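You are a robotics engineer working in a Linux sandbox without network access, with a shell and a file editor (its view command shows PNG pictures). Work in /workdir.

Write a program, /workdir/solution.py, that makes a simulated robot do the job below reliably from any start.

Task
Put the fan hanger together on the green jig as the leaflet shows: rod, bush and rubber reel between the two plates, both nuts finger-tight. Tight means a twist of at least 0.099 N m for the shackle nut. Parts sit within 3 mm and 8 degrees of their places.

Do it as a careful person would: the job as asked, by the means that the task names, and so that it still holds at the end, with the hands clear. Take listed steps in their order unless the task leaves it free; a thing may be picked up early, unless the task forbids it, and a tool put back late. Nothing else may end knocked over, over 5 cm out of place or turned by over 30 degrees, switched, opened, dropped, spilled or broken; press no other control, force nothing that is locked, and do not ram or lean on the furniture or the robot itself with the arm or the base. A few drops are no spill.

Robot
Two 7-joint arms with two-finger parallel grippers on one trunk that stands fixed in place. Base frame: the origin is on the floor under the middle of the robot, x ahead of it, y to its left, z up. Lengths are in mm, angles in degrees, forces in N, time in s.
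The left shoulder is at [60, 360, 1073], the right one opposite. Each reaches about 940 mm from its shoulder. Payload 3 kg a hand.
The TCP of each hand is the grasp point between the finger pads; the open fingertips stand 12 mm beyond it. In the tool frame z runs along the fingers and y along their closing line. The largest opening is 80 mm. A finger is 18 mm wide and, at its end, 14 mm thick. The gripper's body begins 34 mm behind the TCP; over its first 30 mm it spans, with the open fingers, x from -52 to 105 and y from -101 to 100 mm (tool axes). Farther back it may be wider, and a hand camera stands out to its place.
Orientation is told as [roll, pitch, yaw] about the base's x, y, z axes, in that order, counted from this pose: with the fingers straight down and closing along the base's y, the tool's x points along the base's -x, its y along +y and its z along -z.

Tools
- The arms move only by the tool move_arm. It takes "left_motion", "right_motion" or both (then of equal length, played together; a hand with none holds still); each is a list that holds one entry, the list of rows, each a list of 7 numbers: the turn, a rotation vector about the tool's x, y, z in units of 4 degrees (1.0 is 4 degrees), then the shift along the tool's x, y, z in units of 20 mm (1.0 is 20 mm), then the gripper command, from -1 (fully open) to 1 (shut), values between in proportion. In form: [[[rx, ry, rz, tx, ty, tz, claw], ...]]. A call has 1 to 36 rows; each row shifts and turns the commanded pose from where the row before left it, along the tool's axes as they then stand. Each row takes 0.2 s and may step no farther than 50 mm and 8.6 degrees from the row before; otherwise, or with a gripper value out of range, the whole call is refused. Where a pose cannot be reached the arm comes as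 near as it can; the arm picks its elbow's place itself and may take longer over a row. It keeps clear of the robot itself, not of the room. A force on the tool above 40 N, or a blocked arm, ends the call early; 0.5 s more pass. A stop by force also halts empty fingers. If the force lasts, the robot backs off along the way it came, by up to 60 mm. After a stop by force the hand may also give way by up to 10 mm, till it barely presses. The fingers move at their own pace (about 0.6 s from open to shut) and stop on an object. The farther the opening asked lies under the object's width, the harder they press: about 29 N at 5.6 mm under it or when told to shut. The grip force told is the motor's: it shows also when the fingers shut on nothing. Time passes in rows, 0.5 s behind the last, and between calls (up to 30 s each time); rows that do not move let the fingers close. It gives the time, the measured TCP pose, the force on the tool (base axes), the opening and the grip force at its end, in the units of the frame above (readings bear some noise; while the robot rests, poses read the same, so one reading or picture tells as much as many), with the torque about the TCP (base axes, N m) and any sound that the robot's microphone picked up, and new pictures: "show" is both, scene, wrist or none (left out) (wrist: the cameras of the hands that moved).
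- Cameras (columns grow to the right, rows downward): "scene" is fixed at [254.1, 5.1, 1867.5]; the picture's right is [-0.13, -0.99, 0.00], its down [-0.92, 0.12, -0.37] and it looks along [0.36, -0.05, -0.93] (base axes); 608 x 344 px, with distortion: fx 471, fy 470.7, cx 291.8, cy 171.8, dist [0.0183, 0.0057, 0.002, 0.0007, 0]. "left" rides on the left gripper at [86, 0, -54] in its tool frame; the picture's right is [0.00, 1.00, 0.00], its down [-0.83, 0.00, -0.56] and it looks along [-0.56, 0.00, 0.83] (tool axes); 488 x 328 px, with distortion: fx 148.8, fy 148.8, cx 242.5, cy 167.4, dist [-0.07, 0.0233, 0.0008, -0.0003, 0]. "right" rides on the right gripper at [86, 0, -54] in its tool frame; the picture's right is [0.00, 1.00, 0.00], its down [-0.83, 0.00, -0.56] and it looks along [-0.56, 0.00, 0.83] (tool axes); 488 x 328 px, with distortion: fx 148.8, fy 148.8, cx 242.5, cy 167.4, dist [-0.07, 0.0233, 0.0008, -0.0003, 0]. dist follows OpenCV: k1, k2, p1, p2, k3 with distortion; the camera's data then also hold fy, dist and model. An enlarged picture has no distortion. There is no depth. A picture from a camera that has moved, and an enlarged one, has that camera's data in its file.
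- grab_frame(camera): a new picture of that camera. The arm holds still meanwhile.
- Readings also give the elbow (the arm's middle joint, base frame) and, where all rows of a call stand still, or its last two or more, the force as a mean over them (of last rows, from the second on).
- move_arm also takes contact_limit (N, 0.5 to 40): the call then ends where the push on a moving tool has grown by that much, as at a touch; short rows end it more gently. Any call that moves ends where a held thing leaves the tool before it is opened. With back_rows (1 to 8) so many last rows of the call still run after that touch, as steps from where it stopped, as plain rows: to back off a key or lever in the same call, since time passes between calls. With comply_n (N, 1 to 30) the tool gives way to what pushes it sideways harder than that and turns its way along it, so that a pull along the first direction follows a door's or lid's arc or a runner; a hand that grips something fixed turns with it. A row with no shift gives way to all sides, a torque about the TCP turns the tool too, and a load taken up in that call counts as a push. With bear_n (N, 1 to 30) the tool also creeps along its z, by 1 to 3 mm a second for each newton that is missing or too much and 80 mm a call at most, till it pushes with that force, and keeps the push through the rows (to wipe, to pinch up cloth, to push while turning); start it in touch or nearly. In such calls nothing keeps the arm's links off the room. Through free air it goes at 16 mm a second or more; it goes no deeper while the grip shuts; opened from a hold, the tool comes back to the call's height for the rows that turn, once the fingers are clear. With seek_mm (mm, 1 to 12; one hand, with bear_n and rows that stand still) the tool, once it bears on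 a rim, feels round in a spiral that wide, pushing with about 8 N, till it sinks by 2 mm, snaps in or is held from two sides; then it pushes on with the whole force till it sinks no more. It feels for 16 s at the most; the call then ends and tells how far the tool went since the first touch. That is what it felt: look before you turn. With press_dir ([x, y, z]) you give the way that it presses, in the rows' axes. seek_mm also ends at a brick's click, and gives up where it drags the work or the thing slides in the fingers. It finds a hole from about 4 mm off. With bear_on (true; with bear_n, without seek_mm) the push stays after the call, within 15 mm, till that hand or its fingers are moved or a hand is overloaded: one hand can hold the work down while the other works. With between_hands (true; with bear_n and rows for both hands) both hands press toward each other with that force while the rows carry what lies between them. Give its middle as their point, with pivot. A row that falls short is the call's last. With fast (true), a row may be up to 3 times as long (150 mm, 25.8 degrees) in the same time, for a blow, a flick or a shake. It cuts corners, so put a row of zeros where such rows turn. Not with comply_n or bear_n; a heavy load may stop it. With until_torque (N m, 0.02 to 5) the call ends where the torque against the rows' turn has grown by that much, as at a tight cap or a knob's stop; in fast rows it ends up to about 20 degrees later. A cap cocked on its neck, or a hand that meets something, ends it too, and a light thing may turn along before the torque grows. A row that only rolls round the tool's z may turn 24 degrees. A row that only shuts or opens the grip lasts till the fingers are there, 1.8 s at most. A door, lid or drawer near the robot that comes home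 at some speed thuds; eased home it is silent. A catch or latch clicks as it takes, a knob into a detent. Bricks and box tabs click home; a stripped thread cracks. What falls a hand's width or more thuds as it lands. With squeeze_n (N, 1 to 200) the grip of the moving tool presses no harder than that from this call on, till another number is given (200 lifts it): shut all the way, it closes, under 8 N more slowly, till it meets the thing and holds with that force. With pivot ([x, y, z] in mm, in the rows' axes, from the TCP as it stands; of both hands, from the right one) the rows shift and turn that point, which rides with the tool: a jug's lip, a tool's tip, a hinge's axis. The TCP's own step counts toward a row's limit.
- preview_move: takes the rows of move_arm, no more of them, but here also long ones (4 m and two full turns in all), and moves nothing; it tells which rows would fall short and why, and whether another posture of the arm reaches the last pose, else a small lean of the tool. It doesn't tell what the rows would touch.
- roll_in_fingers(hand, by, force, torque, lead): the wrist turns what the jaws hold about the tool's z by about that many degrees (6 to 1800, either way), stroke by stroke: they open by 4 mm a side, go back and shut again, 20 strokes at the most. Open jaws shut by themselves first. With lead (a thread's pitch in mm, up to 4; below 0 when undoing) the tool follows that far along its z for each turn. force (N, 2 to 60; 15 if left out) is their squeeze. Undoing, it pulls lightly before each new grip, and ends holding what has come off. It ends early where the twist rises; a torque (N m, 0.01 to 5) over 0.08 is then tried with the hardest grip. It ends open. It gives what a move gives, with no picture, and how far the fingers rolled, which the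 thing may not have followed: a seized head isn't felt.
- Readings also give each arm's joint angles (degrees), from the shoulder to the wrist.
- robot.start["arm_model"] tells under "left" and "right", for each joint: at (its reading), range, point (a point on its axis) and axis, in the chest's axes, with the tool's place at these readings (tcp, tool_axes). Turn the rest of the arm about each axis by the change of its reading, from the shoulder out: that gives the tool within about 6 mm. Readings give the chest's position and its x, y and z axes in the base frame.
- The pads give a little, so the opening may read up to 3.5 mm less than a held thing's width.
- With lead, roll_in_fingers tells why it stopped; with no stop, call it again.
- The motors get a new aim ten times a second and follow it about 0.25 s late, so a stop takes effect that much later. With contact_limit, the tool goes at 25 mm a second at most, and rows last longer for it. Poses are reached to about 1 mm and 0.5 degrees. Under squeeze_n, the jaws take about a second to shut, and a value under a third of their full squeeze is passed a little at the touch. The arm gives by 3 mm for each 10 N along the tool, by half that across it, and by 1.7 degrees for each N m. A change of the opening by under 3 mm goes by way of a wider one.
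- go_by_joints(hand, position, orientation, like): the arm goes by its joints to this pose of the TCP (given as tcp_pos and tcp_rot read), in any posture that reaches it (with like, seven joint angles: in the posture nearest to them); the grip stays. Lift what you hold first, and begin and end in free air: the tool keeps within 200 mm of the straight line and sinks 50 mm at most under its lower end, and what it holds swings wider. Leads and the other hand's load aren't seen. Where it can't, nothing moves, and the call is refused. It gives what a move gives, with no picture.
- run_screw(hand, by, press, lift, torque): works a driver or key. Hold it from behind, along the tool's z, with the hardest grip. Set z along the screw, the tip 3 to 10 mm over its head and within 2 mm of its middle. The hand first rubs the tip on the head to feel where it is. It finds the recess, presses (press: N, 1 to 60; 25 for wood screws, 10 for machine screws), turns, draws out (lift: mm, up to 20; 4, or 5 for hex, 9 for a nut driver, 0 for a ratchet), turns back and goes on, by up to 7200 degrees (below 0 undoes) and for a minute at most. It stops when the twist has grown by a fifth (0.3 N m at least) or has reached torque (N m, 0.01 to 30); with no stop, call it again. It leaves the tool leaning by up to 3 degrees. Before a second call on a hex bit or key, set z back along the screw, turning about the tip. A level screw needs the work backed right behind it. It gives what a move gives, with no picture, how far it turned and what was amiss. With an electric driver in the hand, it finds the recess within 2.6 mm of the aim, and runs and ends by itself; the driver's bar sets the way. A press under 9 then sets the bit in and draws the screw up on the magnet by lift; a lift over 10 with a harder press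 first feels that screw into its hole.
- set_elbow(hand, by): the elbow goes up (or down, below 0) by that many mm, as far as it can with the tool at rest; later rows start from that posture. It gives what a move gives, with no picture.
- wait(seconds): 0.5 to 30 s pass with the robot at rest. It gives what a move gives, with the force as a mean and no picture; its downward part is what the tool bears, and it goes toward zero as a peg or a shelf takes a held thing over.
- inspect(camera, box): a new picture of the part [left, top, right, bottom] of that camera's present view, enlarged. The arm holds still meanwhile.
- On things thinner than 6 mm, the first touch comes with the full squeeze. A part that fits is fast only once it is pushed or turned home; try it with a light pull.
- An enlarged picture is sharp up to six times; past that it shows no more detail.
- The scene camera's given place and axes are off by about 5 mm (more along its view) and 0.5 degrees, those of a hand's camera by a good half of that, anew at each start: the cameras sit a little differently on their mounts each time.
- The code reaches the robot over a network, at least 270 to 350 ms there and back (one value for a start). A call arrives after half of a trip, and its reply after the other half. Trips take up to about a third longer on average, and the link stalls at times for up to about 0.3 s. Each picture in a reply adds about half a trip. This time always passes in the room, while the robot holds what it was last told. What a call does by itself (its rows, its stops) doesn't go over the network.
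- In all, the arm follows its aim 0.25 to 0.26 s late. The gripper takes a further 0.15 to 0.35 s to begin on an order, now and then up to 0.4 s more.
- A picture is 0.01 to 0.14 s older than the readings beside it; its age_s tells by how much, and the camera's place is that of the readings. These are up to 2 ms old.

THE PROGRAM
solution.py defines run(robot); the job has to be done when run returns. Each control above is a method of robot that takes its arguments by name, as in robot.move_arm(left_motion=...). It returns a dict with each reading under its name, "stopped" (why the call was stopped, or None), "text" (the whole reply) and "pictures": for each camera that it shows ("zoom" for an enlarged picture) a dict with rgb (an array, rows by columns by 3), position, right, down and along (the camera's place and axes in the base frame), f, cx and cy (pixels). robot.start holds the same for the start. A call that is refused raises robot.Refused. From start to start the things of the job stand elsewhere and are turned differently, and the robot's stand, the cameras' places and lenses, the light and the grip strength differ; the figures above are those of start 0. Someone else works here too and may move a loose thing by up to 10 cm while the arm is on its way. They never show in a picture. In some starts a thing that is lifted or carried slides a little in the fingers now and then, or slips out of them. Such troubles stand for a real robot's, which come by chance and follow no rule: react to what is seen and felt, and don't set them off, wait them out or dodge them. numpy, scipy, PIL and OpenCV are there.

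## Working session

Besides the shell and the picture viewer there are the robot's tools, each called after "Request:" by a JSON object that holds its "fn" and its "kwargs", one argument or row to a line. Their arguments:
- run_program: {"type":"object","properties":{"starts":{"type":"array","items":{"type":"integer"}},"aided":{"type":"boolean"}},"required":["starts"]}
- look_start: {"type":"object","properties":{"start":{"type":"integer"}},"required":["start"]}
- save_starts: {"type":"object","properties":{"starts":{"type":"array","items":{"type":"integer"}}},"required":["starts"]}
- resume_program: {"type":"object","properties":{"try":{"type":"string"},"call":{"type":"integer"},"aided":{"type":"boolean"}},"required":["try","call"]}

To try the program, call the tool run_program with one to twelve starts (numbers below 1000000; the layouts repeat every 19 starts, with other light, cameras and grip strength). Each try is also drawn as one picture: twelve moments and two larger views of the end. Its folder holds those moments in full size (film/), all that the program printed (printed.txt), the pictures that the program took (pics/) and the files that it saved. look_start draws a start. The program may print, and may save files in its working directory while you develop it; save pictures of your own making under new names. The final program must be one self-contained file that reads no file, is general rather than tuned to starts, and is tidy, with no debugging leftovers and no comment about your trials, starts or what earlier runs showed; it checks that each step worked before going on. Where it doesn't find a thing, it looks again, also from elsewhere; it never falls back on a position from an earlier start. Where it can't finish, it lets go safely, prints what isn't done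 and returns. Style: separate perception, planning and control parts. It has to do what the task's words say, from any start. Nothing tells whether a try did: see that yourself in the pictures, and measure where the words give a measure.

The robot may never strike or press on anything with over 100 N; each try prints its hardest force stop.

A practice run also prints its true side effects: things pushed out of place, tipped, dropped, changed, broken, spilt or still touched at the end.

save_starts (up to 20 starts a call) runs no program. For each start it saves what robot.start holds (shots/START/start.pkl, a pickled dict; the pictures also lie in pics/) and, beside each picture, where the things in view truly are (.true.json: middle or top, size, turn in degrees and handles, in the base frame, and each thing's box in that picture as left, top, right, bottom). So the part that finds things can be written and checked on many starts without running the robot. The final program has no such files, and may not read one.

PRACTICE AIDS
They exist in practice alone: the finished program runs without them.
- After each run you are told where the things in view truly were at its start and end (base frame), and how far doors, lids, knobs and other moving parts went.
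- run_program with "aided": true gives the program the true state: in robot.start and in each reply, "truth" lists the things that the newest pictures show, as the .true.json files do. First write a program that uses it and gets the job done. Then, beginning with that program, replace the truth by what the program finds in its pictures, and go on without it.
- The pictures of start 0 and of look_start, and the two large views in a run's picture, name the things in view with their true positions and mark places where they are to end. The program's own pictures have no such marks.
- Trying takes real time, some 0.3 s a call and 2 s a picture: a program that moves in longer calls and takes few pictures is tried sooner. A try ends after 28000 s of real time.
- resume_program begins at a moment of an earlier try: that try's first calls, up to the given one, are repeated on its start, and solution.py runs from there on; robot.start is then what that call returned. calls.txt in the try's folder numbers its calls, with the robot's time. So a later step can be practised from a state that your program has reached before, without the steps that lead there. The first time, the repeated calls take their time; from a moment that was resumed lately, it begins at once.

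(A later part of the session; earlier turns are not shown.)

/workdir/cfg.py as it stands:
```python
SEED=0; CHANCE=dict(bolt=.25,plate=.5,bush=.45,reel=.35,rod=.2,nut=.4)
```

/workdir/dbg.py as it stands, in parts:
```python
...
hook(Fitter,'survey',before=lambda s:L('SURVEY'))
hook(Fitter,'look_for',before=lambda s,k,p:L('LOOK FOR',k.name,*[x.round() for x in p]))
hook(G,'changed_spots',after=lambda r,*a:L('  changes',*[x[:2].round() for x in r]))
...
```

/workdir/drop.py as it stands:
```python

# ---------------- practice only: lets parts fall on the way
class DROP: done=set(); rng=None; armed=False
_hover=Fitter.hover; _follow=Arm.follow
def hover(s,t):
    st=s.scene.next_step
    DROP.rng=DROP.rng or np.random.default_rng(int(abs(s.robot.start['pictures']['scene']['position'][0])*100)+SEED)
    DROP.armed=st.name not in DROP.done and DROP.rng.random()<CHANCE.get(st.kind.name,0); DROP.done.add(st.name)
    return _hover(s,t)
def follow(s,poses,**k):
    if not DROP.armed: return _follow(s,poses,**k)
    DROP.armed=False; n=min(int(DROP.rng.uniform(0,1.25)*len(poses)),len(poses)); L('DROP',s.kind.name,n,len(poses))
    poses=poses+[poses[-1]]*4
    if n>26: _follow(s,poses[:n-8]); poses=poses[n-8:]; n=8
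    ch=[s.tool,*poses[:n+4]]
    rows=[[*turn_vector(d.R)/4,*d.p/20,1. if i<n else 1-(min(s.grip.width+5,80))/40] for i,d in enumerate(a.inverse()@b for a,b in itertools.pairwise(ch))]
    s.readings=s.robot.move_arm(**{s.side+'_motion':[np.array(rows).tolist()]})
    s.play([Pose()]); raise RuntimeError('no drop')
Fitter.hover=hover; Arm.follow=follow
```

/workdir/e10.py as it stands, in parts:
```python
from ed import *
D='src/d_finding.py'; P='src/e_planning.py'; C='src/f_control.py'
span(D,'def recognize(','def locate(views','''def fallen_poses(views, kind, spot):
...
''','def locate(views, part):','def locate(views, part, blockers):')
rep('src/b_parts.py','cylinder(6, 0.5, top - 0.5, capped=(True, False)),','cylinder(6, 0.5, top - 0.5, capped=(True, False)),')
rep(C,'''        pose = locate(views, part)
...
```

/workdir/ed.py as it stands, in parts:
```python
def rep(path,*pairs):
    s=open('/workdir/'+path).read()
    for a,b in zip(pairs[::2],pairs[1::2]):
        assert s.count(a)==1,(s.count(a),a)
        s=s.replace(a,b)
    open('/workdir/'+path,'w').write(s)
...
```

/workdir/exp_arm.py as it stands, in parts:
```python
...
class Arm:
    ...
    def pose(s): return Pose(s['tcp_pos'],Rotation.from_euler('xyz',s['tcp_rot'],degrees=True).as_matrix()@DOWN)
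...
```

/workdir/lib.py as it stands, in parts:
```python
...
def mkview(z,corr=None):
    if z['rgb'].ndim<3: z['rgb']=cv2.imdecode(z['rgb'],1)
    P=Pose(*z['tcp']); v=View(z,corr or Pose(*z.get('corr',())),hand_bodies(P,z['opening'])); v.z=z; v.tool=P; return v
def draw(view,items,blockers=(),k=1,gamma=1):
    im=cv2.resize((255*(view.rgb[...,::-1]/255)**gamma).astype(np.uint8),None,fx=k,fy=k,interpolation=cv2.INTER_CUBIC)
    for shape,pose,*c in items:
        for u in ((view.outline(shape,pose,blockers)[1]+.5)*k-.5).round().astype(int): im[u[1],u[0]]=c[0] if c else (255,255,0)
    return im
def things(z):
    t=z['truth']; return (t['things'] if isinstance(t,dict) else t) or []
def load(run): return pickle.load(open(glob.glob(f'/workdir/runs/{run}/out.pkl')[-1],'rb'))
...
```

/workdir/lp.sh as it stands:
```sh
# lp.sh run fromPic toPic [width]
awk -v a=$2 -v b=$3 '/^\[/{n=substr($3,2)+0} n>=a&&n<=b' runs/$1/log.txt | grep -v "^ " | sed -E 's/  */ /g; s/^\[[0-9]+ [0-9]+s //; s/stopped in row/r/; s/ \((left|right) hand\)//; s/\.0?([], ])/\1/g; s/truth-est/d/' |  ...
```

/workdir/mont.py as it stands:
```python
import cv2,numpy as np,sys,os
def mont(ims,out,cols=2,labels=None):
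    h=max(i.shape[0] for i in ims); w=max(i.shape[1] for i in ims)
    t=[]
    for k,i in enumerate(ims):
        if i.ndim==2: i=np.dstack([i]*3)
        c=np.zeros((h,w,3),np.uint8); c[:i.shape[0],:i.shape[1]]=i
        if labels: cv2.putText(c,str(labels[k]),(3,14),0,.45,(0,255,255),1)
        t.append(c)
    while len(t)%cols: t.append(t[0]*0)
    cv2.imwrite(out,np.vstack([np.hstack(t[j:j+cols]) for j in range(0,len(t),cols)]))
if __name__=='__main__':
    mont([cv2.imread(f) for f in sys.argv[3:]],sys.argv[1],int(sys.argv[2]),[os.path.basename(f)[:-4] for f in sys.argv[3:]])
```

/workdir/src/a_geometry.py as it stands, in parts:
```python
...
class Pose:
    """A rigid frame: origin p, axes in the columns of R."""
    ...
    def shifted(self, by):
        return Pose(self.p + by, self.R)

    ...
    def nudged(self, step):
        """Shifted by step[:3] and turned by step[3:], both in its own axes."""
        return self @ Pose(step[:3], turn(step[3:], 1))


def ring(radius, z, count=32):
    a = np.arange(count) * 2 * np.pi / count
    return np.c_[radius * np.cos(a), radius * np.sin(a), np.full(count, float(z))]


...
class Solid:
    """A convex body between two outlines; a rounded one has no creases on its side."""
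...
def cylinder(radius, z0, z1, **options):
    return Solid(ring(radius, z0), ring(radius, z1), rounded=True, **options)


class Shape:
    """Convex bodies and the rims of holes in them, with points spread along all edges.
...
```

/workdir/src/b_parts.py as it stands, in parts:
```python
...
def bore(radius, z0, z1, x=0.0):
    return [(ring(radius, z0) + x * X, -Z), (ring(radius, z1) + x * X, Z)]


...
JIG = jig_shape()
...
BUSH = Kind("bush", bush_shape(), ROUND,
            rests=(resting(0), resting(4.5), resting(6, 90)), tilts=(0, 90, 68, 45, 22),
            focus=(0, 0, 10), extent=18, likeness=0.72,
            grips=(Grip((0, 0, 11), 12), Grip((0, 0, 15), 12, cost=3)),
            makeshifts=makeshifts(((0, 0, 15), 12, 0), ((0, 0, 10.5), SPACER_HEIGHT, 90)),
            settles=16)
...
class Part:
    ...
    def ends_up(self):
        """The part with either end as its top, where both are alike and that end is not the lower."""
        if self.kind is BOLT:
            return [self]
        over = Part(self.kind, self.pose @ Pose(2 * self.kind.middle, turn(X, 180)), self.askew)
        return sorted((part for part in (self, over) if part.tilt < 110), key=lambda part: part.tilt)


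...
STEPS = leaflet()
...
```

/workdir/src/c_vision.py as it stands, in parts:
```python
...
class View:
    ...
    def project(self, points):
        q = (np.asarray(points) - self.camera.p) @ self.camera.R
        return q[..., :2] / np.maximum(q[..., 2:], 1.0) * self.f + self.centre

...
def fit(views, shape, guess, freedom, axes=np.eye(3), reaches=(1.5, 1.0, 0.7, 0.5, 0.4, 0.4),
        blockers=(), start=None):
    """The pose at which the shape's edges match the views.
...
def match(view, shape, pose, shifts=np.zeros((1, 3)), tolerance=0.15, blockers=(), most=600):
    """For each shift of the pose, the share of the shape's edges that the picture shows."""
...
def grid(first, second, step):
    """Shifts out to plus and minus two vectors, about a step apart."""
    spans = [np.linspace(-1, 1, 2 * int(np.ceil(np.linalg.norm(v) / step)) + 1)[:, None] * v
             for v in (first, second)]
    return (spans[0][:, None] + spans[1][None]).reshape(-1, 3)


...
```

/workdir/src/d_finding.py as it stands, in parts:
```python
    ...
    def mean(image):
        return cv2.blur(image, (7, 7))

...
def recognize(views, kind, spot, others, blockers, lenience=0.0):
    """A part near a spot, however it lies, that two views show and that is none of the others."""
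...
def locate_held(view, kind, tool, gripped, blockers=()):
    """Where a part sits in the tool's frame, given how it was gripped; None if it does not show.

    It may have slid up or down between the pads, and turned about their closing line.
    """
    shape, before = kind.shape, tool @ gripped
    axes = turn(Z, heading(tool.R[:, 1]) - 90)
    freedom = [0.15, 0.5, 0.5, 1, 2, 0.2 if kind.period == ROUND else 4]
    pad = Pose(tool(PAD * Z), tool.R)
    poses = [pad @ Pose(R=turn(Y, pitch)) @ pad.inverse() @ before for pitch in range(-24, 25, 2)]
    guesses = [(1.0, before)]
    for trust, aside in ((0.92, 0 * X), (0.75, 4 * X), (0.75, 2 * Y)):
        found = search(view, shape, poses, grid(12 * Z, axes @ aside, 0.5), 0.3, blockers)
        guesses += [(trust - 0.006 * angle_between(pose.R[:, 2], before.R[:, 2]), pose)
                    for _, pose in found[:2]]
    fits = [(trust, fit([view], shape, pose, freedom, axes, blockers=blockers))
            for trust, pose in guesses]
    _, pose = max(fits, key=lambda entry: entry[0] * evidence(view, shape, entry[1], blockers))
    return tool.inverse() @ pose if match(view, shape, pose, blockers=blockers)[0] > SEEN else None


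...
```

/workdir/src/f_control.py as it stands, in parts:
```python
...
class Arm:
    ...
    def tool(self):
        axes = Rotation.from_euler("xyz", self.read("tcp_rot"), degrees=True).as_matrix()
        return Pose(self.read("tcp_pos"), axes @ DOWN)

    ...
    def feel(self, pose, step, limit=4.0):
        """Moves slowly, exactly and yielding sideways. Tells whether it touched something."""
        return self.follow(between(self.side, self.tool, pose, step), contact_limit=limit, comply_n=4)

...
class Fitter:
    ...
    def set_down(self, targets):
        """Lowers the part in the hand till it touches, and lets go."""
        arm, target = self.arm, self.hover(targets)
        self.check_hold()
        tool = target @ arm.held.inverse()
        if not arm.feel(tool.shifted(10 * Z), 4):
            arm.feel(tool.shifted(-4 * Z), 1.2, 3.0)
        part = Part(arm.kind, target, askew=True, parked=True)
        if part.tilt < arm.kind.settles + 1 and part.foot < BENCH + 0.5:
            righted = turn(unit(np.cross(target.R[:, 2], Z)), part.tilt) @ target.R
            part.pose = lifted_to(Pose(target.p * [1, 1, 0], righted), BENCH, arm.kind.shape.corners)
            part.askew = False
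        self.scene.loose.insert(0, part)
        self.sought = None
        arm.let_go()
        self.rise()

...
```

View /workdir/v/a.png

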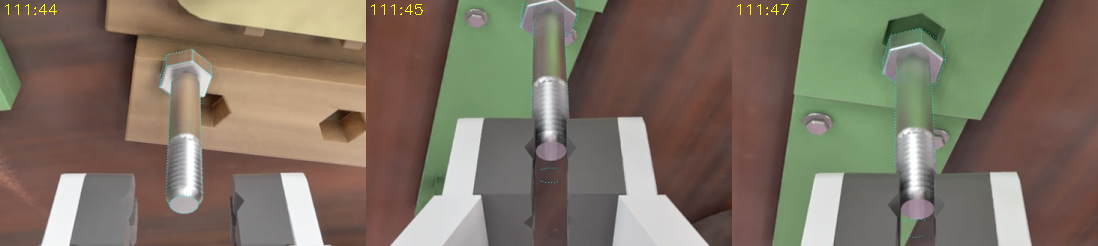

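```bash
cd /workdir && sh lp.sh 020_start111 58 66 | grep -v "feel.*\] $" | tail -19 | cut -c1-150; sed -n '94,99p' runs/020_start111/calls.txt | cut -c1-200
```

```text
p60] held bolt d [ 2.31 0.98 -12.22] [0.78 -3.6 -1.75] [0.69] d [0.6 -1 -3.1] yaw -140 tilt 5
p60] feel [596.3 72.4 853 ] yaw -63 lean 4 err [0.9 0.3 7.7] F [-0.2 0.1 0.5] TOUCH
p60] let go, mouth [596.97 72.23 803.74]
p60] grip 20.9 21.2 0 jump [0 0.1 0 ] F [0.1 0.4 0.8]
p60] STEP inner bolt
p60] plan 0.6s bolt left direct cost 1 [596 72 837] yaw -65 lean 0 
p61] locate bolt [598.19 69.81 800 ][-0 0 101.3] moved [2.19 -2.19 -0 ] [0.86] d [-0.2 0.2 -0.1] yaw -138 tilt 0
p61] plan 0.4s bolt left direct cost 1 [598.2 69.8 837 ] yaw -64 lean 0 
p62] locate bolt [598.12 69.76 799.65][-0 0 101.4] moved [-0.08 -0.05 -0.35] [0.8] d [-0.1 0.2 0.2] yaw -138 tilt 0
p62] grip 0 7.1 38.9 jump [-0.3 -0.1 0 ] F [0.6 -0.8 0.1]
p62] hover [741.7 50.3 905.2] yaw -75 lean 0 o 7.1
p63] held bolt d [-0.03 0.08 0.04] [-0.15 -0.37 -0.01] [0.75] d [-0.8 -0.4 0.3] yaw -150 tilt 0
p64] jig [740.52 47.92 800 ][0 -0 -89.9]
p64] feel [740.6 47.3 847.3] yaw -75 lean 1 err [0.2 -0.5 8.3] F [-1.1 -0.2 0.1] TOUCH
p65] held bolt d [-0.02 0.04 -0.15] [-0.18 -0.32 0.01] [0.7] d [0.3 0.5 0.3] yaw -150 tilt 1
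p65] feel [740.4 47.6 843.6] yaw -75 lean 0 err [-0.1 0.3 4.4] F [0.8 -0.4 1 ] TOUCH
p66] held bolt d [-0.02 0.24 0.16] [-0.13 0.03 -0.42] [0.53] d [-0.7 0.4 0.7] yaw -150 tilt 0
p66] let go, mouth [740.67 47.72 807.12]
p66] grip 20.9 21.2 0.1 jump [0 0 0] F [-0.2 -0.1 -0.2]
94 239.6 s move_arm
95 242.0 s move_arm
96 243.5 s move_arm
97 245.5 s move_arm
98 248.9 s move_arm
99 249.3 s inspect
```

```bash
cd /workdir && cat > t33.py <<'E'
from lib import *
def sh(top,ch,ri,caps):
    return Shape([Solid(ring(6-ch, 0), ring(6, ch), True, (True, False)),
                  cylinder(6, ch, top - ch, capped=caps),
                  Solid(ring(6, top - ch), ring(6-ch, top), True, (False, True))], bore(ri, 0, top)) if ch else Shape([cylinder(6,0,top)],bore(ri,0,top))
C=[]
for run,i in (('020_start121',84),('019_start107',53),('019_start107',63),('019_start108',67),('020_start114',88)):
    o=load(run); z=o[i]; vs=[mkview(o[z['rec'][0]]),mkview(z)]; C.append((vs,recognize(vs,BUSH,z['rec'][2],[],[],.4)))
print([x for x in things(z) if 'bush' in x['name']])
for top in (20,21):
  for ch,ri,caps in ((.5,4.8,(True,False)),(.5,4.8,(False,False)),(.5,4.8,(True,True)),(0,4.8,0),(0,4.4,0)):
    s=sh(top,ch,ri,caps); r=[]
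    for vs,p in C:
        r.append([max(np.mean([match(v,s,q) for v in vs]) for q in [fit(vs,s,e.pose.nudged([0,0,dz,0,0,0]),[9]*6) for dz in (-1,0,1)]) for e in p.ends_up()])
    print(top,ch,ri,caps,*[np.round(x,2) for x in r])
E
python3 t33.py
```

```text
[{'name': 'brass reel bush', 'centre': [747.0, 194.0, 826.0], 'size': [12.0, 12.0, 21.0], 'yaw': -66.0, 'tilt': 0, 'foot_top_z': [816.0, 837.0]}]
20 0.5 4.8 (True, False) [0.63 0.65] [0.79 0.73] [0.64 0.68] [0.83] [0.81]
20 0.5 4.8 (False, False) [0.66 0.66] [0.81 0.81] [0.78 0.78] [0.84] [0.82]
20 0.5 4.8 (True, True) [0.59 0.59] [0.7 0.7] [0.53 0.53] [0.84] [0.79]
20 0 4.8 0 [0.68 0.68] [0.79 0.76] [0.77 0.77] [0.85] [0.78]
20 0 4.4 0 [0.69 0.69] [0.79 0.76] [0.77 0.77] [0.87] [0.8]
21 0.5 4.8 (True, False) [0.67 0.67] [0.82 0.76] [0.85 0.85] [0.83] [0.8]
21 0.5 4.8 (False, False) [0.68 0.68] [0.82 0.83] [0.89 0.89] [0.84] [0.82]
21 0.5 4.8 (True, True) [0.66 0.66] [0.77 0.77] [0.8 0.8] [0.85] [0.79]
21 0 4.8 0 [0.65 0.65] [0.79 0.8 ] [0.85 0.85] [0.85] [0.77]
21 0 4.4 0 [0.67 0.67] [0.79 0.79] [0.85 0.85] [0.87] [0.79]
```

```bash
cd /workdir && python3 - <<'E'
from ed import *
rep('src/b_parts.py','extent=18, likeness=0.72','extent=18, likeness=0.7')
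rep('src/d_finding.py','grid(12 * Z, axes @ aside, 0.5), 0.3','grid(15 * Z, axes @ aside, 0.5) - 4 * Z, 0.3')
rep('src/f_control.py','arm.feel(tool.shifted(-4 * Z), 1.2, 3.0)','arm.feel(tool.shifted(-12 * Z), 1.2, 3.0)')
rep('dbg.py','TRIES=8','TRIES=6')
E
echo "SEED=1; CHANCE=dict(bolt=.2,plate=.55,bush=.5,reel=.3,rod=.15,nut=.5)" > cfg.py && sh mk.sh "dbg.py drop.py cfg.py" && OMP_NUM_THREADS=1 python3 t27.py 017_start7 017_start14 018_start5
```

```text
017_start7 lR49/-20 l4/0 l27/0 r17/0 r31/-23 l8/0 l18/0 l13/0 l12/0 8s [('board', 0.87), ('cradle', 0.81)]
017_start14 l6/0 l6/0 l28/0 l29/-10 rR10/0 l21/0 l19/0 l18/0 l12/0 10s [('board', 0.89), ('cradle', 0.81)]
018_start5 l21/-20 l14/-10 l26/0 l32/10 rR12/0 r23/10 l24/0 l13/0 l21/-10 7s [('board', 0.88), ('cradle', 0.81)]
```

Request:
{"fn": "run_program", "kwargs": {
  "starts": [122,123,124,125,126,127,128,129,130,131,132,133],
  "aided": true
}}

```text
start 122: the program ran to its end; ended at 947 s after 389 calls; force stops 0; side effects: none; picture: runs/021_start122/film.png
truly, at the start (base frame, mm): white down rod middle [654.0, -142.0, 826.0], turned -80.0 degrees; shackle bolt middle [786.0, 139.0, 822.0], turned 73.0 degrees; shackle plate middle [709.0, 293.0, 817.0], turned -113.0 degrees; shackle bolt middle [866.0, 19.0, 822.0], turned 93.0 degrees; shackle plate middle [667.0, 311.0, 817.0], turned -113.0 degrees; brass reel bush middle [717.0, -152.0, 810.0], turned -126.0 degrees; rubber hanger reel middle [846.0, -218.0, 810.0], turned -95.0 degrees; shackle nut middle [729.0, 165.0, 804.0], turned 116.0 degrees; shackle nut middle [640.0, 150.0, 804.0], turned -56.0 degrees; wooden parts board middle [707.0, 294.0, 808.0], turned -113.0 degrees; wooden rod rest middle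 [654.0, -142.0, 812.0], turned -80.0 degrees
truly, at the end (base frame, mm): white down rod middle [790.0, -54.0, 827.0], turned 90.0 degrees; shackle bolt middle [790.0, 100.0, 830.0], turned 30.0 degrees; shackle plate middle [791.0, 73.0, 814.0], turned -91.0 degrees; shackle bolt middle [790.0, 48.0, 830.0], turned 149.0 degrees; shackle plate middle [657.0, 301.0, 817.0], turned -106.0 degrees; brass reel bush middle [790.0, 100.0, 826.0], turned -136.0 degrees; rubber hanger reel middle [790.0, 100.0, 826.0], turned -107.0 degrees; shackle nut middle [729.0, 165.0, 804.0], turned 116.0 degrees; shackle nut middle [640.0, 150.0, 804.0], turned -56.0 degrees
Trying again: the plate is not in the fingers
Trying again: the reel is not in the fingers
Trying again: the reel does not go into its place
Trying again: the plate is not in the fingers
Trying again: the fingers met something beside the plate
Trying again: the fingers met something beside the plate
Trying again: the fingers met something beside the plate
Trying again: the fingers met something beside the plate
Giving up: the plate is not in the fingers
Not done: upper plate not fitted, outer nut not fitted, inner nut not fitted, outer nut not tight, inner nut not tight

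start 123: the program ran to its end; ended at 1608 s after 581 calls; force stops 0; side effects: none; picture: runs/021_start123/film.png
truly, at the start (base frame, mm): white down rod middle [529.0, -150.0, 826.0], turned -92.0 degrees; shackle bolt middle [710.0, 13.0, 822.0], turned 165.0 degrees; shackle plate middle [641.0, 252.0, 817.0], turned -94.0 degrees; shackle bolt middle [580.0, -43.0, 822.0], turned -68.0 degrees; shackle plate middle [596.0, 256.0, 817.0], turned -94.0 degrees; brass reel bush middle [473.0, -276.0, 810.0], turned -95.0 degrees; rubber hanger reel middle [624.0, -279.0, 810.0], turned -108.0 degrees; shackle nut middle [490.0, 78.0, 804.0], turned 68.0 degrees; shackle nut middle [561.0, 74.0, 804.0], turned 12.0 degrees; wooden parts board middle [639.0, 253.0, 808.0], turned -94.0 degrees; wooden rod rest middle [529.0, -150.0, 812.0], turned -92.0 degrees; burnt stator middle [845.0, -215.0, 919.0], turned 90.0 degrees; beige motor cover middle [853.0, 175.0, 817.0], turned 90.0 degrees; wound stator middle [848.0, 358.0, 879.0], turned 100.0 degrees; scorched rotor ring middle [845.0, -215.0, 865.0], turned 110.0 degrees
truly, at the end (base frame, mm): white down rod middle [640.0, -104.0, 826.0], turned -90.0 degrees; shackle bolt middle [640.0, -2.0, 830.0], turned 142.0 degrees; shackle plate middle [640.0, 24.0, 814.0], turned -90.0 degrees; shackle bolt middle [640.0, 50.0, 830.0], turned -157.0 degrees; shackle plate middle [640.0, 24.0, 838.0], turned 91.0 degrees; brass reel bush middle [640.0, 50.0, 826.0], turned 7.0 degrees; rubber hanger reel middle [640.0, 50.0, 826.0], turned -116.0 degrees; shackle nut middle [640.0, 50.0, 844.0], turned 82.0 degrees; shackle nut middle [640.0, -2.0, 844.0], turned -50.0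 degrees; hanger leaflet middle [710.0, -565.0, 933.0], turned -103.0 degrees
Trying again: the plate is not in the fingers
Trying again: the plate is not in the fingers
Trying again: the plate is not in the fingers
Trying again: the plate is not where it was seen
Trying again: the bush is not in the fingers
Trying again: the reel is not in the fingers
Trying again: the rod is not in the fingers
Trying again: the plate is not in the fingers
Trying again: the plate is not in the fingers
Trying again: the nut is not in the fingers
The hanger is together and both nuts are tight.

start 124: the program ran to its end; ended at 1086 s after 449 calls; force stops 0; side effects: none; picture: runs/021_start124/film.png
truly, at the start (base frame, mm): white down rod middle [663.0, -99.0, 826.0], turned -87.0 degrees; shackle bolt middle [599.0, 7.0, 822.0], turned -19.0 degrees; shackle plate middle [686.0, 235.0, 817.0], turned -81.0 degrees; shackle bolt middle [747.0, -44.0, 827.0], turned -40.0 degrees; shackle plate middle [642.0, 228.0, 817.0], turned -81.0 degrees; brass reel bush middle [709.0, -266.0, 810.0], turned 3.0 degrees; rubber hanger reel middle [756.0, -288.0, 810.0], turned -103.0 degrees; shackle nut middle [722.0, 143.0, 804.0], turned 62.0 degrees; shackle nut middle [675.0, 130.0, 804.0], turned 59.0 degrees; wooden parts board middle [685.0, 235.0, 808.0], turned -81.0 degrees; wooden rod rest middle [663.0, -99.0, 812.0], turned -87.0 degrees; burnt stator middle [945.0, -215.0, 919.0], turned 90.0 degrees; scorched rotor ring middle [945.0, -215.0, 865.0], turned 110.0 degrees; spent capacitor middle [905.0, -70.0, 827.0], turned -130.0 degrees; scorched rotor ring middle [945.0, -215.0, 839.0], turned 100.0 degrees; wound stator middle [948.0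, 358.0, 879.0], turned 100.0 degrees
truly, at the end (base frame, mm): white down rod middle [740.0, -104.0, 827.0], turned 90.0 degrees; shackle bolt middle [740.0, 50.0, 830.0], turned -39.0 degrees; shackle plate middle [740.0, 24.0, 838.0], turned 89.0 degrees; shackle bolt middle [740.0, -2.0, 830.0], turned -30.0 degrees; shackle plate middle [740.0, 24.0, 814.0], turned -91.0 degrees; rubber hanger reel middle [741.0, 50.0, 826.0], turned -98.0 degrees; shackle nut middle [731.0, -4.0, 846.0], turned 66.0 degrees; shackle nut middle [740.0, 50.0, 844.0], turned -45.0 degrees; wooden rod rest middle [662.0, -99.0, 812.0], turned -87.0 degrees; spent capacitor middle [905.0, -70.0, 827.0], turned -130.0 degrees; wooden parts board middle [685.0, 235.0, 808.0], turned -80.0 degrees; spent capacitor middle [955.0, -90.0, 827.0], turned 160.0 degrees; burnt stator middle [945.0, -215.0, 919.0], turned 90.0 degrees; scorched rotor ring middle [945.0, -215.0, 865.0], turned 110.0 degrees; scorched rotor ring middle [945.0, -215.0, 839.0], turned 100.0 degrees; spent capacitor middle [1000.0, -80.0, 827.0], turned 90.0 degrees
Trying again: the bolt is not in the fingers
Trying again: the plate is not in the fingers
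Trying again: the plate is not in the fingers
Trying again: the nut is not in the fingers
Trying again: the nut is not in the fingers
CRASH plan(step)
  File "solution.py", line 1581, in plan
    self.look_for(step.kind, [place], min(0.03 * self.surveys, 0.15) * step.kind.likeness)
    ~~~~~~~~~~~~~^^^^^^^^^^^^^^^^^^^^^^^^^^^^^^^^^^^^^^^^^^^^^^^^^^^^^^^^^^^^^^^^^^^^^^^^^
  File "solution.py", line 1943, in g
    if before: before(*a,**k)
               ~~~~~~^^^^^^^^
TypeError: <lambda>() takes 3 positional arguments but 4 were given

start 125: the program ran to its end; ended at 1075 s after 480 calls; force stops 0; side effects: none; picture: runs/021_start125/film.png
truly, at the start (base frame, mm): white down rod middle [690.0, -36.0, 826.0], turned -62.0 degrees; shackle bolt middle [828.0, 310.0, 822.0], turned 169.0 degrees; shackle plate middle [707.0, 295.0, 817.0], turned -90.0 degrees; shackle bolt middle [621.0, 178.0, 822.0], turned -37.0 degrees; shackle plate middle [662.0, 295.0, 817.0], turned -90.0 degrees; brass reel bush middle [667.0, -233.0, 810.0], turned -112.0 degrees; rubber hanger reel middle [660.0, -180.0, 810.0], turned -95.0 degrees; shackle nut middle [707.0, 171.0, 804.0], turned 61.0 degrees; shackle nut middle [763.0, 210.0, 804.0], turned 102.0 degrees; wooden rod rest middle [690.0, -36.0, 812.0], turned -62.0 degrees; wooden parts board middle [705.0, 295.0, 808.0], turned -90.0 degrees; burnt stator middle [995.0, -115.0, 919.0], turned 90.0 degrees; scorched rotor ring middle [995.0, -115.0, 865.0], turned 110.0 degrees; spent capacitor middle [955.0, 30.0, 827.0], turned -130.0 degrees; scorched rotor ring middle [995.0, -115.0, 839.0], turned 100.0 degrees; scorched rotor ring middle [995.0, -115.0, 813.0], turned 90.0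 degrees
truly, at the end (base frame, mm): white down rod middle [790.0, -3.0, 826.0], turned -90.0 degrees; shackle bolt middle [790.0, 98.0, 830.0], turned 142.0 degrees; shackle plate middle [790.0, 124.0, 814.0], turned -88.0 degrees; shackle bolt middle [790.0, 150.0, 830.0], turned -98.0 degrees; shackle plate middle [790.0, 124.0, 838.0], turned 90.0 degrees; brass reel bush middle [790.0, 150.0, 826.0], turned 109.0 degrees; rubber hanger reel middle [789.0, 150.0, 826.0], turned -120.0 degrees; shackle nut middle [790.0, 150.0, 844.0], turned 21.0 degrees; shackle nut middle [790.0, 98.0, 844.0], turned 26.0 degrees
truly, parts that move: slate fan motor shaft turns from 0 (shut) to 360 (open) degrees: 0 at the start, 0 to 0 on the way, 0 at the end
Trying again: the plate is not in the fingers
Trying again: the bush is not in the fingers
Trying again: the reel is not where it was seen
Trying again: the rod is not in the fingers
Trying again: the nut is not in the fingers
The hanger is together and both nuts are tight.

start 126: the program ran to its end; ended at 1163 s after 422 calls; force stops 0; side effects: none; picture: runs/021_start126/film.png
truly, at the start (base frame, mm): white down rod middle [660.0, -196.0, 826.0], turned -97.0 degrees; shackle bolt middle [596.0, -158.0, 822.0], turned -148.0 degrees; shackle plate middle [749.0, 202.0, 817.0], turned -73.0 degrees; shackle bolt middle [569.0, -7.0, 822.0], turned -146.0 degrees; shackle plate middle [707.0, 189.0, 817.0], turned -73.0 degrees; brass reel bush middle [611.0, -323.0, 810.0], turned 23.0 degrees; rubber hanger reel middle [757.0, -299.0, 810.0], turned 92.0 degrees; shackle nut middle [691.0, -54.0, 804.0], turned 90.0 degrees; shackle nut middle [658.0, -30.0, 804.0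], turned -144.0 degrees; wooden parts board middle [748.0, 202.0, 808.0], turned -73.0 degrees; wooden rod rest middle [660.0, -196.0, 812.0], turned -97.0 degrees; wound stator middle [948.0, 308.0, 879.0], turned 100.0 degrees; grey motor cover middle [948.0, 308.0, 818.0], turned 90.0 degrees
truly, at the end (base frame, mm): white down rod middle [660.0, -196.0, 826.0], turned -97.0 degrees; shackle bolt middle [740.0, -52.0, 830.0], turned -150.0 degrees; shackle plate middle [741.0, -26.0, 814.0], turned -90.0 degrees; shackle bolt middle [740.0, 0.0, 830.0], turned 90.0 degrees; shackle plate middle [740.0, -26.0, 817.0], turned -90.0 degrees; brass reel bush middle [611.0, -323.0, 810.0], turned 23.0 degrees; rubber hanger reel middle [757.0, -299.0, 810.0], turned 92.0 degrees; shackle nut middle [691.0, -54.0, 804.0], turned 90.0 degrees; shackle nut middle [658.0, -30.0, 804.0], turned -144.0 degrees
Trying again: the bolt is not in the fingers
Trying again: the plate is not in the fingers
Trying again: the lower plate does not go into its place
Trying again: the lower plate does not go into its place
Trying again: the lower plate does not go into its place
Trying again: the plate is not in the fingers
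Giving up: the plate is not in the fingers
Not done: lower plate not fitted, bush not fitted, reel not fitted, rod not fitted, upper plate not fitted, outer nut not fitted, inner nut not fitted, outer nut not tight, inner nut not tight

start 127: the program ran to its end; ended at 929 s after 432 calls; force stops 0; side effects: none; picture: runs/021_start127/film.png
truly, at the start (base frame, mm): white down rod middle [531.0, -54.0, 826.0], turned -92.0 degrees; shackle bolt middle [726.0, 258.0, 822.0], turned -96.0 degrees; shackle plate middle [575.0, 331.0, 817.0], turned -89.0 degrees; shackle bolt middle [640.0, 228.0, 822.0], turned -15.0 degrees; shackle plate middle [530.0, 331.0, 817.0], turned -89.0 degrees; brass reel bush middle [612.0, -173.0, 810.0], turned -84.0 degrees; rubber hanger reel middle [728.0, -171.0, 810.0], turned -90.0 degrees; shackle nut middle [663.0, 280.0, 804.0], turned 83.0 degrees; shackle nut middle [588.0, 138.0, 804.0], turned 65.0 degrees; wooden parts board middle [573.0, 331.0, 808.0], turned -89.0 degrees; burnt stator middle [895.0, -115.0, 919.0], turned 90.0 degrees; scorched rotor ring middle [895.0, -115.0, 865.0], turned 110.0 degrees; wooden rod rest middle [531.0, -54.0, 812.0], turned -92.0 degrees; hanger leaflet middle [758.0, -465.0, 933.0], turned -104.0 degrees; scorched rotor ring middle [895.0, -115.0, 839.0], turned 100.0 degrees; scorched rotor ring middle [895.0, -115.0, 813.0], turned 90.0 degrees
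truly, at the end (base frame, mm): white down rod middle [690.0, -4.0, 826.0], turned -90.0 degrees; shackle bolt middle [690.0, 98.0, 830.0], turned -98.0 degrees; shackle plate middle [689.0, 124.0, 838.0], turned -90.0 degrees; shackle bolt middle [690.0, 150.0, 830.0], turned -37.0 degrees; shackle plate middle [691.0, 124.0, 815.0], turned -90.0 degrees; brass reel bush middle [690.0, 150.0, 826.0], turned -151.0 degrees; rubber hanger reel middle [690.0, 150.0, 826.0], turned 29.0 degrees; shackle nut middle [689.0, 98.0, 844.0], turned -63.0 degrees; shackle nut middle [689.0, 150.0, 844.0], turned -21.0 degrees; wooden parts board middle [573.0, 331.0, 808.0], turned -89.0 degrees; hanger leaflet middle [758.0, -465.0, 933.0], turned -104.0 degrees
Trying again: the bush is not in the fingers
Trying again: the plate is not in the fingers
Trying again: the nut is not in the fingers
The hanger is together and both nuts are tight.

start 128: the program ran to its end; ended at 1992 s after 727 calls; force stops 0; side effects: none; picture: runs/021_start128/film.png
truly, at the start (base frame, mm): white down rod middle [704.0, -43.0, 826.0], turned -84.0 degrees; shackle bolt middle [808.0, 304.0, 822.0], turned -164.0 degrees; shackle plate middle [703.0, 287.0, 817.0], turned -94.0 degrees; shackle bolt middle [808.0, 193.0, 822.0], turned 34.0 degrees; shackle plate middle [659.0, 290.0, 817.0], turned -94.0 degrees; brass reel bush middle [650.0, -222.0, 810.0], turned -73.0 degrees; rubber hanger reel middle [806.0, -150.0, 810.0], turned -119.0 degrees; shackle nut middle [649.0, 68.0, 804.0], turned 56.0 degrees; shackle nut middle [674.0, 155.0, 804.0], turned 114.0 degrees; wooden rod rest middle [704.0, -43.0, 812.0], turned -84.0 degrees; wooden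 parts board middle [702.0, 287.0, 808.0], turned -94.0 degrees
truly, at the end (base frame, mm): white down rod middle [790.0, -4.0, 826.0], turned -90.0 degrees; shackle bolt middle [790.0, 98.0, 830.0], turned 22.0 degrees; shackle plate middle [791.0, 124.0, 814.0], turned 90.0 degrees; shackle bolt middle [790.0, 150.0, 830.0], turned 83.0 degrees; shackle plate middle [790.0, 124.0, 838.0], turned -91.0 degrees; brass reel bush middle [790.0, 150.0, 826.0], turned -53.0 degrees; rubber hanger reel middle [791.0, 150.0, 826.0], turned -77.0 degrees; shackle nut middle [790.0, 98.0, 844.0], turned -114.0 degrees; shackle nut middle [790.0, 150.0, 844.0], turned 66.0 degrees
Trying again: the bolt is not in the fingers
Trying again: the plate is not in the fingers
Trying again: the outer bolt is not seen in its place
Trying again: the inner bolt is not seen in its place
Trying again: the left arm fell short
Trying again: the fingers met something beside the plate
Trying again: the bolt is not where it was seen
Trying again: the plate is not where it was seen
Trying again: the nut is not in the fingers
Trying again: the nut is not in the fingers
The hanger is together and both nuts are tight.

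start 129: the program ran to its end; ended at 1362 s after 558 calls; force stops 0; side effects: none; picture: runs/021_start129/film.png
truly, at the start (base frame, mm): white down rod middle [558.0, -46.0, 826.0], turned -80.0 degrees; shackle bolt middle [565.0, 114.0, 822.0], turned 170.0 degrees; shackle plate middle [653.0, 249.0, 817.0], turned -94.0 degrees; shackle bolt middle [710.0, 104.0, 822.0], turned 38.0 degrees; shackle plate middle [608.0, 252.0, 817.0], turned -94.0 degrees; brass reel bush middle [629.0, -263.0, 810.0], turned 2.0 degrees; rubber hanger reel middle [696.0, -228.0, 810.0], turned -140.0 degrees; shackle nut middle [499.0, 58.0, 804.0], turned 1.0 degrees; shackle nut middle [474.0, 0.0, 804.0], turned 126.0 degrees; burnt stator middle [845.0, -165.0, 919.0], turned 90.0 degrees; wooden parts board middle [652.0, 249.0, 808.0], turned -94.0 degrees; scorched rotor ring middle [845.0, -165.0, 865.0], turned 110.0 degrees; scorched rotor ring middle [845.0, -165.0, 839.0], turned 100.0 degrees; scorched rotor ring middle [845.0, -165.0, 813.0], turned 90.0 degrees; wooden rod rest middle [558.0, -46.0, 812.0], turned -80.0 degrees; spent capacitor middle [805.0, -20.0, 827.0], turned -130.0 degrees
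truly, at the end (base frame, mm): white down rod middle [640.0, -54.0, 826.0], turned -90.0 degrees; shackle bolt middle [640.0, 100.0, 830.0], turned 143.0 degrees; shackle plate middle [640.0, 75.0, 815.0], turned -90.0 degrees; shackle bolt middle [640.0, 48.0, 830.0], turned 142.0 degrees; shackle plate middle [640.0, 74.0, 838.0], turned 89.0 degrees; brass reel bush middle [640.0, 100.0, 826.0], turned -14.0 degrees; rubber hanger reel middle [639.0, 100.0, 826.0], turned -108.0 degrees; shackle nut middle [640.0, 48.0, 844.0], turned -41.0 degrees; shackle nut middle [640.0, 100.0, 844.0], turned 74.0 degrees; hanger leaflet middle [708.0, -514.0, 933.0], turned -104.0 degrees
Trying again: the bolt is not in the fingers
Trying again: the bush is not in the fingers
Trying again: the bush is not where it was seen
Trying again: the bush is not where it was seen
Trying again: the reel is not in the fingers
Trying again: the plate is not in the fingers
Trying again: the nut is not in the fingers
Trying again: the nut is not in the fingers
The hanger is together and both nuts are tight.

start 130: the program ran to its end; ended at 940 s after 464 calls; force stops 0; side effects: none; picture: runs/021_start130/film.png
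truly, at the start (base frame, mm): white down rod middle [625.0, -64.0, 826.0], turned -112.0 degrees; shackle bolt middle [664.0, 108.0, 822.0], turned 109.0 degrees; shackle plate middle [733.0, 227.0, 817.0], turned -107.0 degrees; shackle bolt middle [775.0, 394.0, 822.0], turned -73.0 degrees; shackle plate middle [690.0, 240.0, 817.0], turned -107.0 degrees; brass reel bush middle [616.0, -249.0, 810.0], turned -114.0 degrees; rubber hanger reel middle [753.0, -218.0, 810.0], turned -93.0 degrees; shackle nut middle [618.0, 218.0, 804.0], turned 40.0 degrees; shackle nut middle [614.0, 131.0, 804.0], turned 100.0 degrees; wooden rod rest middle [625.0, -64.0, 812.0], turned -112.0 degrees; wooden parts board middle [731.0, 227.0, 808.0], turned -107.0 degrees; burnt stator middle [945.0, -165.0, 919.0], turned 90.0 degrees; hanger leaflet middle [808.0, -514.0, 933.0], turned -104.0 degrees; scorched rotor ring middle [945.0, -165.0, 865.0], turned 110.0 degrees; scorched rotor ring middle [945.0, -165.0, 839.0], turned 100.0 degrees; scorched rotor ring middle [945.0, -165.0, 813.0], turned 90.0 degrees
truly, at the end (base frame, mm): white down rod middle [740.0, -54.0, 826.0], turned -90.0 degrees; shackle bolt middle [740.0, 100.0, 830.0], turned 82.0 degrees; shackle plate middle [741.0, 74.0, 814.0], turned -90.0 degrees; shackle bolt middle [740.0, 48.0, 830.0], turned -98.0 degrees; shackle plate middle [741.0, 74.0, 838.0], turned -91.0 degrees; brass reel bush middle [741.0, 100.0, 826.0], turned -161.0 degrees; rubber hanger reel middle [741.0, 101.0, 826.0], turned -13.0 degrees; shackle nut middle [740.0, 48.0, 844.0], turned -132.0 degrees; shackle nut middle [740.0, 100.0, 844.0], turned 72.0 degrees
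Trying again: the inner bolt does not go into its place
Trying again: the nut is not in the fingers
The hanger is together and both nuts are tight.

start 131: the program ran to its end; ended at 1158 s after 509 calls; force stops 0; side effects: none; picture: runs/021_start131/film.png
truly, at the start (base frame, mm): white down rod middle [561.0, -78.0, 826.0], turned -75.0 degrees; shackle bolt middle [703.0, 87.0, 822.0], turned -70.0 degrees; shackle plate middle [614.0, 275.0, 817.0], turned -115.0 degrees; shackle bolt middle [476.0, 94.0, 822.0], turned -136.0 degrees; shackle plate middle [573.0, 294.0, 817.0], turned -115.0 degrees; brass reel bush middle [485.0, -211.0, 810.0], turned -73.0 degrees; rubber hanger reel middle [655.0, -212.0, 810.0], turned -48.0 degrees; shackle nut middle [543.0, 169.0, 804.0], turned -4.0 degrees; shackle nut middle [514.0, 111.0, 804.0], turned 24.0 degrees; burnt stator middle [845.0, -165.0, 919.0], turned 90.0 degrees; scorched rotor ring middle [845.0, -165.0, 865.0], turned 110.0 degrees; wooden parts board middle [613.0, 275.0, 808.0], turned -115.0 degrees; scorched rotor ring middle [845.0, -165.0, 839.0], turned 100.0 degrees; wooden rod rest middle [561.0, -78.0, 812.0], turned -75.0 degrees; scorched rotor ring middle [845.0, -165.0, 813.0], turned 90.0 degrees; spent capacitor middle [805.0, -20.0, 827.0], turned -130.0 degrees
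truly, at the end (base frame, mm): white down rod middle [640.0, -53.0, 826.0], turned -90.0 degrees; shackle bolt middle [640.0, 48.0, 830.0], turned -98.0 degrees; shackle plate middle [640.0, 75.0, 814.0], turned -89.0 degrees; shackle bolt middle [640.0, 100.0, 830.0], turned -157.0 degrees; shackle plate middle [640.0, 74.0, 838.0], turned -90.0 degrees; brass reel bush middle [640.0, 100.0, 826.0], turned -20.0 degrees; rubber hanger reel middle [640.0, 101.0, 826.0], turned -111.0 degrees; shackle nut middle [640.0, 48.0, 844.0], turned -153.0 degrees; shackle nut middle [640.0, 100.0, 844.0], turned -38.0 degrees; hanger leaflet middle [708.0, -514.0, 933.0], turned -104.0 degrees; wooden parts board middle [613.0, 275.0, 808.0], turned -115.0 degrees
Trying again: the plate is not in the fingers
Trying again: the plate is not in the fingers
Trying again: the reel is not in the fingers
Trying again: the rod is not in the fingers
The hanger is together and both nuts are tight.

start 132: the program ran to its end; ended at 1009 s after 487 calls; force stops 0; side effects: none; picture: runs/021_start132/film.png
truly, at the start (base frame, mm): white down rod middle [513.0, 38.0, 826.0], turned -82.0 degrees; shackle bolt middle [550.0, 238.0, 822.0], turned -120.0 degrees; shackle plate middle [594.0, 339.0, 817.0], turned -101.0 degrees; shackle bolt middle [474.0, 317.0, 822.0], turned -101.0 degrees; shackle plate middle [550.0, 348.0, 817.0], turned -101.0 degrees; brass reel bush middle [487.0, -140.0, 810.0], turned -159.0 degrees; rubber hanger reel middle [684.0, -131.0, 810.0], turned -99.0 degrees; shackle nut middle [581.0, 178.0, 804.0], turned 124.0 degrees; shackle nut middle [508.0, 186.0, 804.0], turned -77.0 degrees; wooden rod rest middle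 [513.0, 38.0, 812.0], turned -82.0 degrees; wooden parts board middle [593.0, 339.0, 808.0], turned -101.0 degrees; burnt stator middle [845.0, -65.0, 919.0], turned 90.0 degrees; scorched rotor ring middle [845.0, -65.0, 865.0], turned 110.0 degrees; spent capacitor middle [805.0, 80.0, 827.0], turned -130.0 degrees; scorched rotor ring middle [845.0, -65.0, 839.0], turned 100.0 degrees; scorched rotor ring middle [845.0, -65.0, 813.0], turned 90.0 degrees
truly, at the end (base frame, mm): white down rod middle [640.0, 46.0, 826.0], turned -90.0 degrees; shackle bolt middle [640.0, 148.0, 830.0], turned -158.0 degrees; shackle plate middle [640.0, 175.0, 815.0], turned -90.0 degrees; shackle bolt middle [640.0, 200.0, 830.0], turned -158.0 degrees; shackle plate middle [640.0, 174.0, 838.0], turned -91.0 degrees; brass reel bush middle [640.0, 200.0, 826.0], turned -37.0 degrees; rubber hanger reel middle [640.0, 200.0, 826.0], turned -142.0 degrees; shackle nut middle [640.0, 148.0, 844.0], turned 23.0 degrees; shackle nut middle [640.0, 200.0, 844.0], turned -119.0 degrees; hanger leaflet middle [708.0, -414.0, 933.0], turned -104.0 degrees; wooden parts board middle [593.0, 339.0, 808.0], turned -101.0 degrees
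Trying again: the bolt is not in the fingers
Trying again: the bush is not in the fingers
Trying again: the plate is not in the fingers
The hanger is together and both nuts are tight.

start 133: the program ran to its end; ended at 1058 s after 485 calls; force stops 0; side effects: none; picture: runs/021_start133/film.png
truly, at the start (base frame, mm): white down rod middle [600.0, 36.0, 826.0], turned -82.0 degrees; shackle bolt middle [676.0, 226.0, 822.0], turned -107.0 degrees; shackle plate middle [697.0, 352.0, 817.0], turned -52.0 degrees; shackle bolt middle [579.0, 391.0, 822.0], turned -8.0 degrees; shackle plate middle [662.0, 324.0, 817.0], turned -52.0 degrees; brass reel bush middle [675.0, -104.0, 810.0], turned -116.0 degrees; rubber hanger reel middle [799.0, -133.0, 810.0], turned -105.0 degrees; shackle nut middle [649.0, 193.0, 804.0], turned 98.0 degrees; shackle nut middle [599.0, 214.0, 804.0], turned 83.0 degrees; wooden rod rest middle [600.0, 36.0, 812.0], turned -82.0 degrees; hanger leaflet middle [808.0, -414.0, 933.0], turned -104.0 degrees; wooden parts board middle [696.0, 351.0, 808.0], turned -52.0 degrees; burnt stator middle [945.0, -65.0, 919.0], turned 90.0 degrees; scorched rotor ring middle [945.0, -65.0, 865.0], turned 110.0 degrees; scorched rotor ring middle [945.0, -65.0, 839.0], turned 100.0 degrees; scorched rotor ring middle [945.0, -65.0, 813.0], turned 90.0 degrees
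truly, at the end (base frame, mm): white down rod middle [740.0, 47.0, 826.0], turned -90.0 degrees; shackle bolt middle [740.0, 148.0, 830.0], turned -98.0 degrees; shackle plate middle [741.0, 175.0, 814.0], turned -90.0 degrees; shackle bolt middle [740.0, 200.0, 830.0], turned -37.0 degrees; shackle plate middle [740.0, 175.0, 838.0], turned -91.0 degrees; brass reel bush middle [740.0, 201.0, 826.0], turned -174.0 degrees; rubber hanger reel middle [740.0, 201.0, 826.0], turned 70.0 degrees; shackle nut middle [740.0, 148.0, 844.0], turned 16.0 degrees; shackle nut middle [740.0, 200.0, 844.0], turned 21.0 degrees; wooden parts board middle [696.0, 351.0, 808.0], turned -52.0 degrees
Trying again: the bush is not in the fingers
Trying again: the reel is not in the fingers
Trying again: the plate is not in the fingers
Trying again: the nut is not in the fingers
Trying again: the nut is not in the fingers
The hanger is together and both nuts are tight.
```

```bash
cd /workdir; sed -i "s/lambda s,k,p:L('LOOK FOR'/lambda s,k,p,*a:L('LOOK FOR'/" dbg.py; cat > ev.sh <<'E'
# ev.sh run pattern nth before after [width] : log lines around an event, without routine lines
grep -v "^ \|feel.*\] $\| jig \| grip [1-9]\| mv [0-9]* .* $\|recognize.*NONE" runs/$1/log.txt | sed -E 's/  */ /g; s/^\[[0-9]+ [0-9]+s //; s/stopped in row/r/; s/ \((left|right) hand\)//; s/\.0?([], ])/\1/g; s/truth-est/d/' > /tmp/ev.txt
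n=$(grep -n "$2" /tmp/ev.txt | sed -n "$3p" | cut -d: -f1); a=$((n-$4)); [ $a -lt 1 ] && a=1; sed -n "$a,$((n+$5))p" /tmp/ev.txt | cut -c1-${6:-150}
E
sh ev.sh 021_start130 "STEP inner bolt" 1 0 14; echo; sh ev.sh 021_start126 "DROP plate" 1 0 12; grep "recognize.*plate" runs/021_start126/log.txt | head -3 | cut -c1-200
```

```text
p31] STEP inner bolt
p31] plan 0.5s bolt left direct cost 4 [775.4 394.8 837 ] yaw -29 lean 0 
p32] locate bolt [775.11 394.68 800 ][-0 -0 106.8] moved [-0.26 -0.11 -0 ] [0.9] d [-0.1 -0.7 -0.1] yaw -73 tilt 0
p32] plan 0.4s bolt left direct cost 1 [775.1 394.7 837 ] yaw -28 lean 0 
p33] locate bolt [775.06 394.46 799.78][-0 -0 106.8] moved [-0.05 -0.22 -0.22] [0.81] d [-0.1 -0.5 0.1] yaw -73 tilt 0
p33] grip 0 7.2 44 jump [0 0.2 -0.1] F [0.1 -0.3 0.1]
p33] hover [741.7 48 902.7] yaw -45 lean -0 o 7.2
p34] held bolt d [-0.09 0.65 -0.35] [0 0.63 -0.06] [0.83] d [-0.6 -0.1 0.5] yaw -90 tilt 0
p35] feel [739.5 48.6 851.8] yaw -45 lean -1 err [-0.2 -0.1 12 ] F [-0.9 0 1.7] TOUCH
p36] held NONE d [0.1 -0.2 -6.9] yaw -90 tilt 0
p36] feel [739.5 48.6 851.8] yaw -45 lean -1 err [-0.6 0.3 12 ] F [-0.7 -0.1 0.4] TOUCH
p37] held NONE d [0.1 -0.2 -6.9] yaw -90 tilt 0
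p37] feel [739.3 48.7 851.8] yaw -45 lean -1 err [0 -0.4 12 ] F [-0.9 0 1.2] TOUCH
p38] held NONE d [0.3 -0.2 -6.9] yaw -90 tilt 0
p38] feel [740.2 48.6 851.6] yaw -45 lean -1 err [0.1 -0.5 11.8] F [-0.1 -0.1 1 ] TOUCH

p44] DROP plate 11 11
p44] let go, mouth [739.23 -25.64 874.27]
p44] SETBACK the plate is not in the fingers
p44] LOOK FOR plate [739 -26 825] [749 203 817] [740 -26 813]
p45] changes [760 -19] [757 195]
p52] changes [770 -28] [532 14] [532 49]
p63] changes [760 -34] [754 204]
p66] changes [770 -46] [755 204]
p69] changes [761 -49] [754 203]
p71] SHORT left [394.2 480.2 1104.4] yaw 0 lean 0 want [390 480 1100] yaw 0 lean 0 362.86482074152207 25.01689347810003 [-20.4 -36.2 0.6 147.9 0.4 68.
p72] changes [761 -15]
p75] changes [769 -2]
p78] changes [763 -5]
[112 269s p49]   recognize 24s plate [760. -19. 810.] NONE [([741.0, -26.0, 850.0], -90.0, 37), ([707.0, 189.0, 817.0], -73.0, 0)]
[113 269s p50]   recognize 26s plate [757. 195. 810.] NONE [([741.0, -26.0, 850.0], -90.0, 37), ([707.0, 189.0, 817.0], -73.0, 0)]
[114 269s p51]   recognize 25s plate [739. -26. 825.] NONE [([741.0, -26.0, 850.0], -90.0, 37), ([707.0, 189.0, 817.0], -73.0, 0)]
```

```bash
cd /workdir && cat > t34.py <<'E'
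from lib import *
ims=[];lab=[]
for a in sys.argv[1:]:
    run,i=a.split('='); o=load(run); z=o[int(i)]; kind=KN[z['rec'][1]]
    J=Pose(*z['state'][z['hand']]); A=[Part(next(s for s in STEPS if s.name==m).kind,J@Pose(*p)) for m,p in z['fitted'].items()]
    B=[(JIG,J)]+[a.body for a in A]; vs=[mkview(o[z['rec'][0]]),mkview(z)]
    r=recognize(vs,kind,z['rec'][2],A,B,.6)
    print(a,r and (r.middle,r.tilt,[match(v,*r.body,blockers=B) for v in vs]),[(x['centre'],x['tilt']) for x in things(z) if x['name'].endswith(kind.name)])
    for v in vs:
        c=np.int32(v.project(r.middle))*2; c=np.clip(c,[130,100],2*v.size-[130,100]); ims.append(draw(v,[r.body],B,k=2,gamma=.8)[c[1]-100:c[1]+100,c[0]-130:c[0]+130])
cv2.imwrite('v/a.png',np.hstack(ims))
E
grep "recognize.*nut" runs/021_start124/log.txt | grep -m3 "731.0" | cut -c1-80; python3 t34.py 021_start126=49 021_start124=$(grep "recognize.*nut" runs/021_start124/log.txt | grep -m1 "731.0" | sed -E 's/.* p([0-9]+)\].*/\1/')
```

```text
[373 923s p124]   recognize 7s nut [739. -3. 825.] NONE [([731.0, -4.0, 846.0], 
[374 923s p125]   recognize 5s nut [722. 143. 804.] NONE [([731.0, -4.0, 846.0],
[380 942s p129]   recognize 6s nut [739. -3. 825.] NONE [([731.0, -4.0, 846.0], 
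021_start126=49 (array([724.12, -42.49, 810.89]), 20.095793389843916, [array([0.5]), array([0.53])]) [([741.0, -26.0, 850.0], 37), ([707.0, 189.0, 817.0], 0)]
021_start124=124 (array([730.29,  -4.32, 845.85]), 85.75849410925237, [array([0.6]), array([0.67])]) [([731.0, -4.0, 846.0], 90), ([740.0, 50.0, 844.0], 180)]
```

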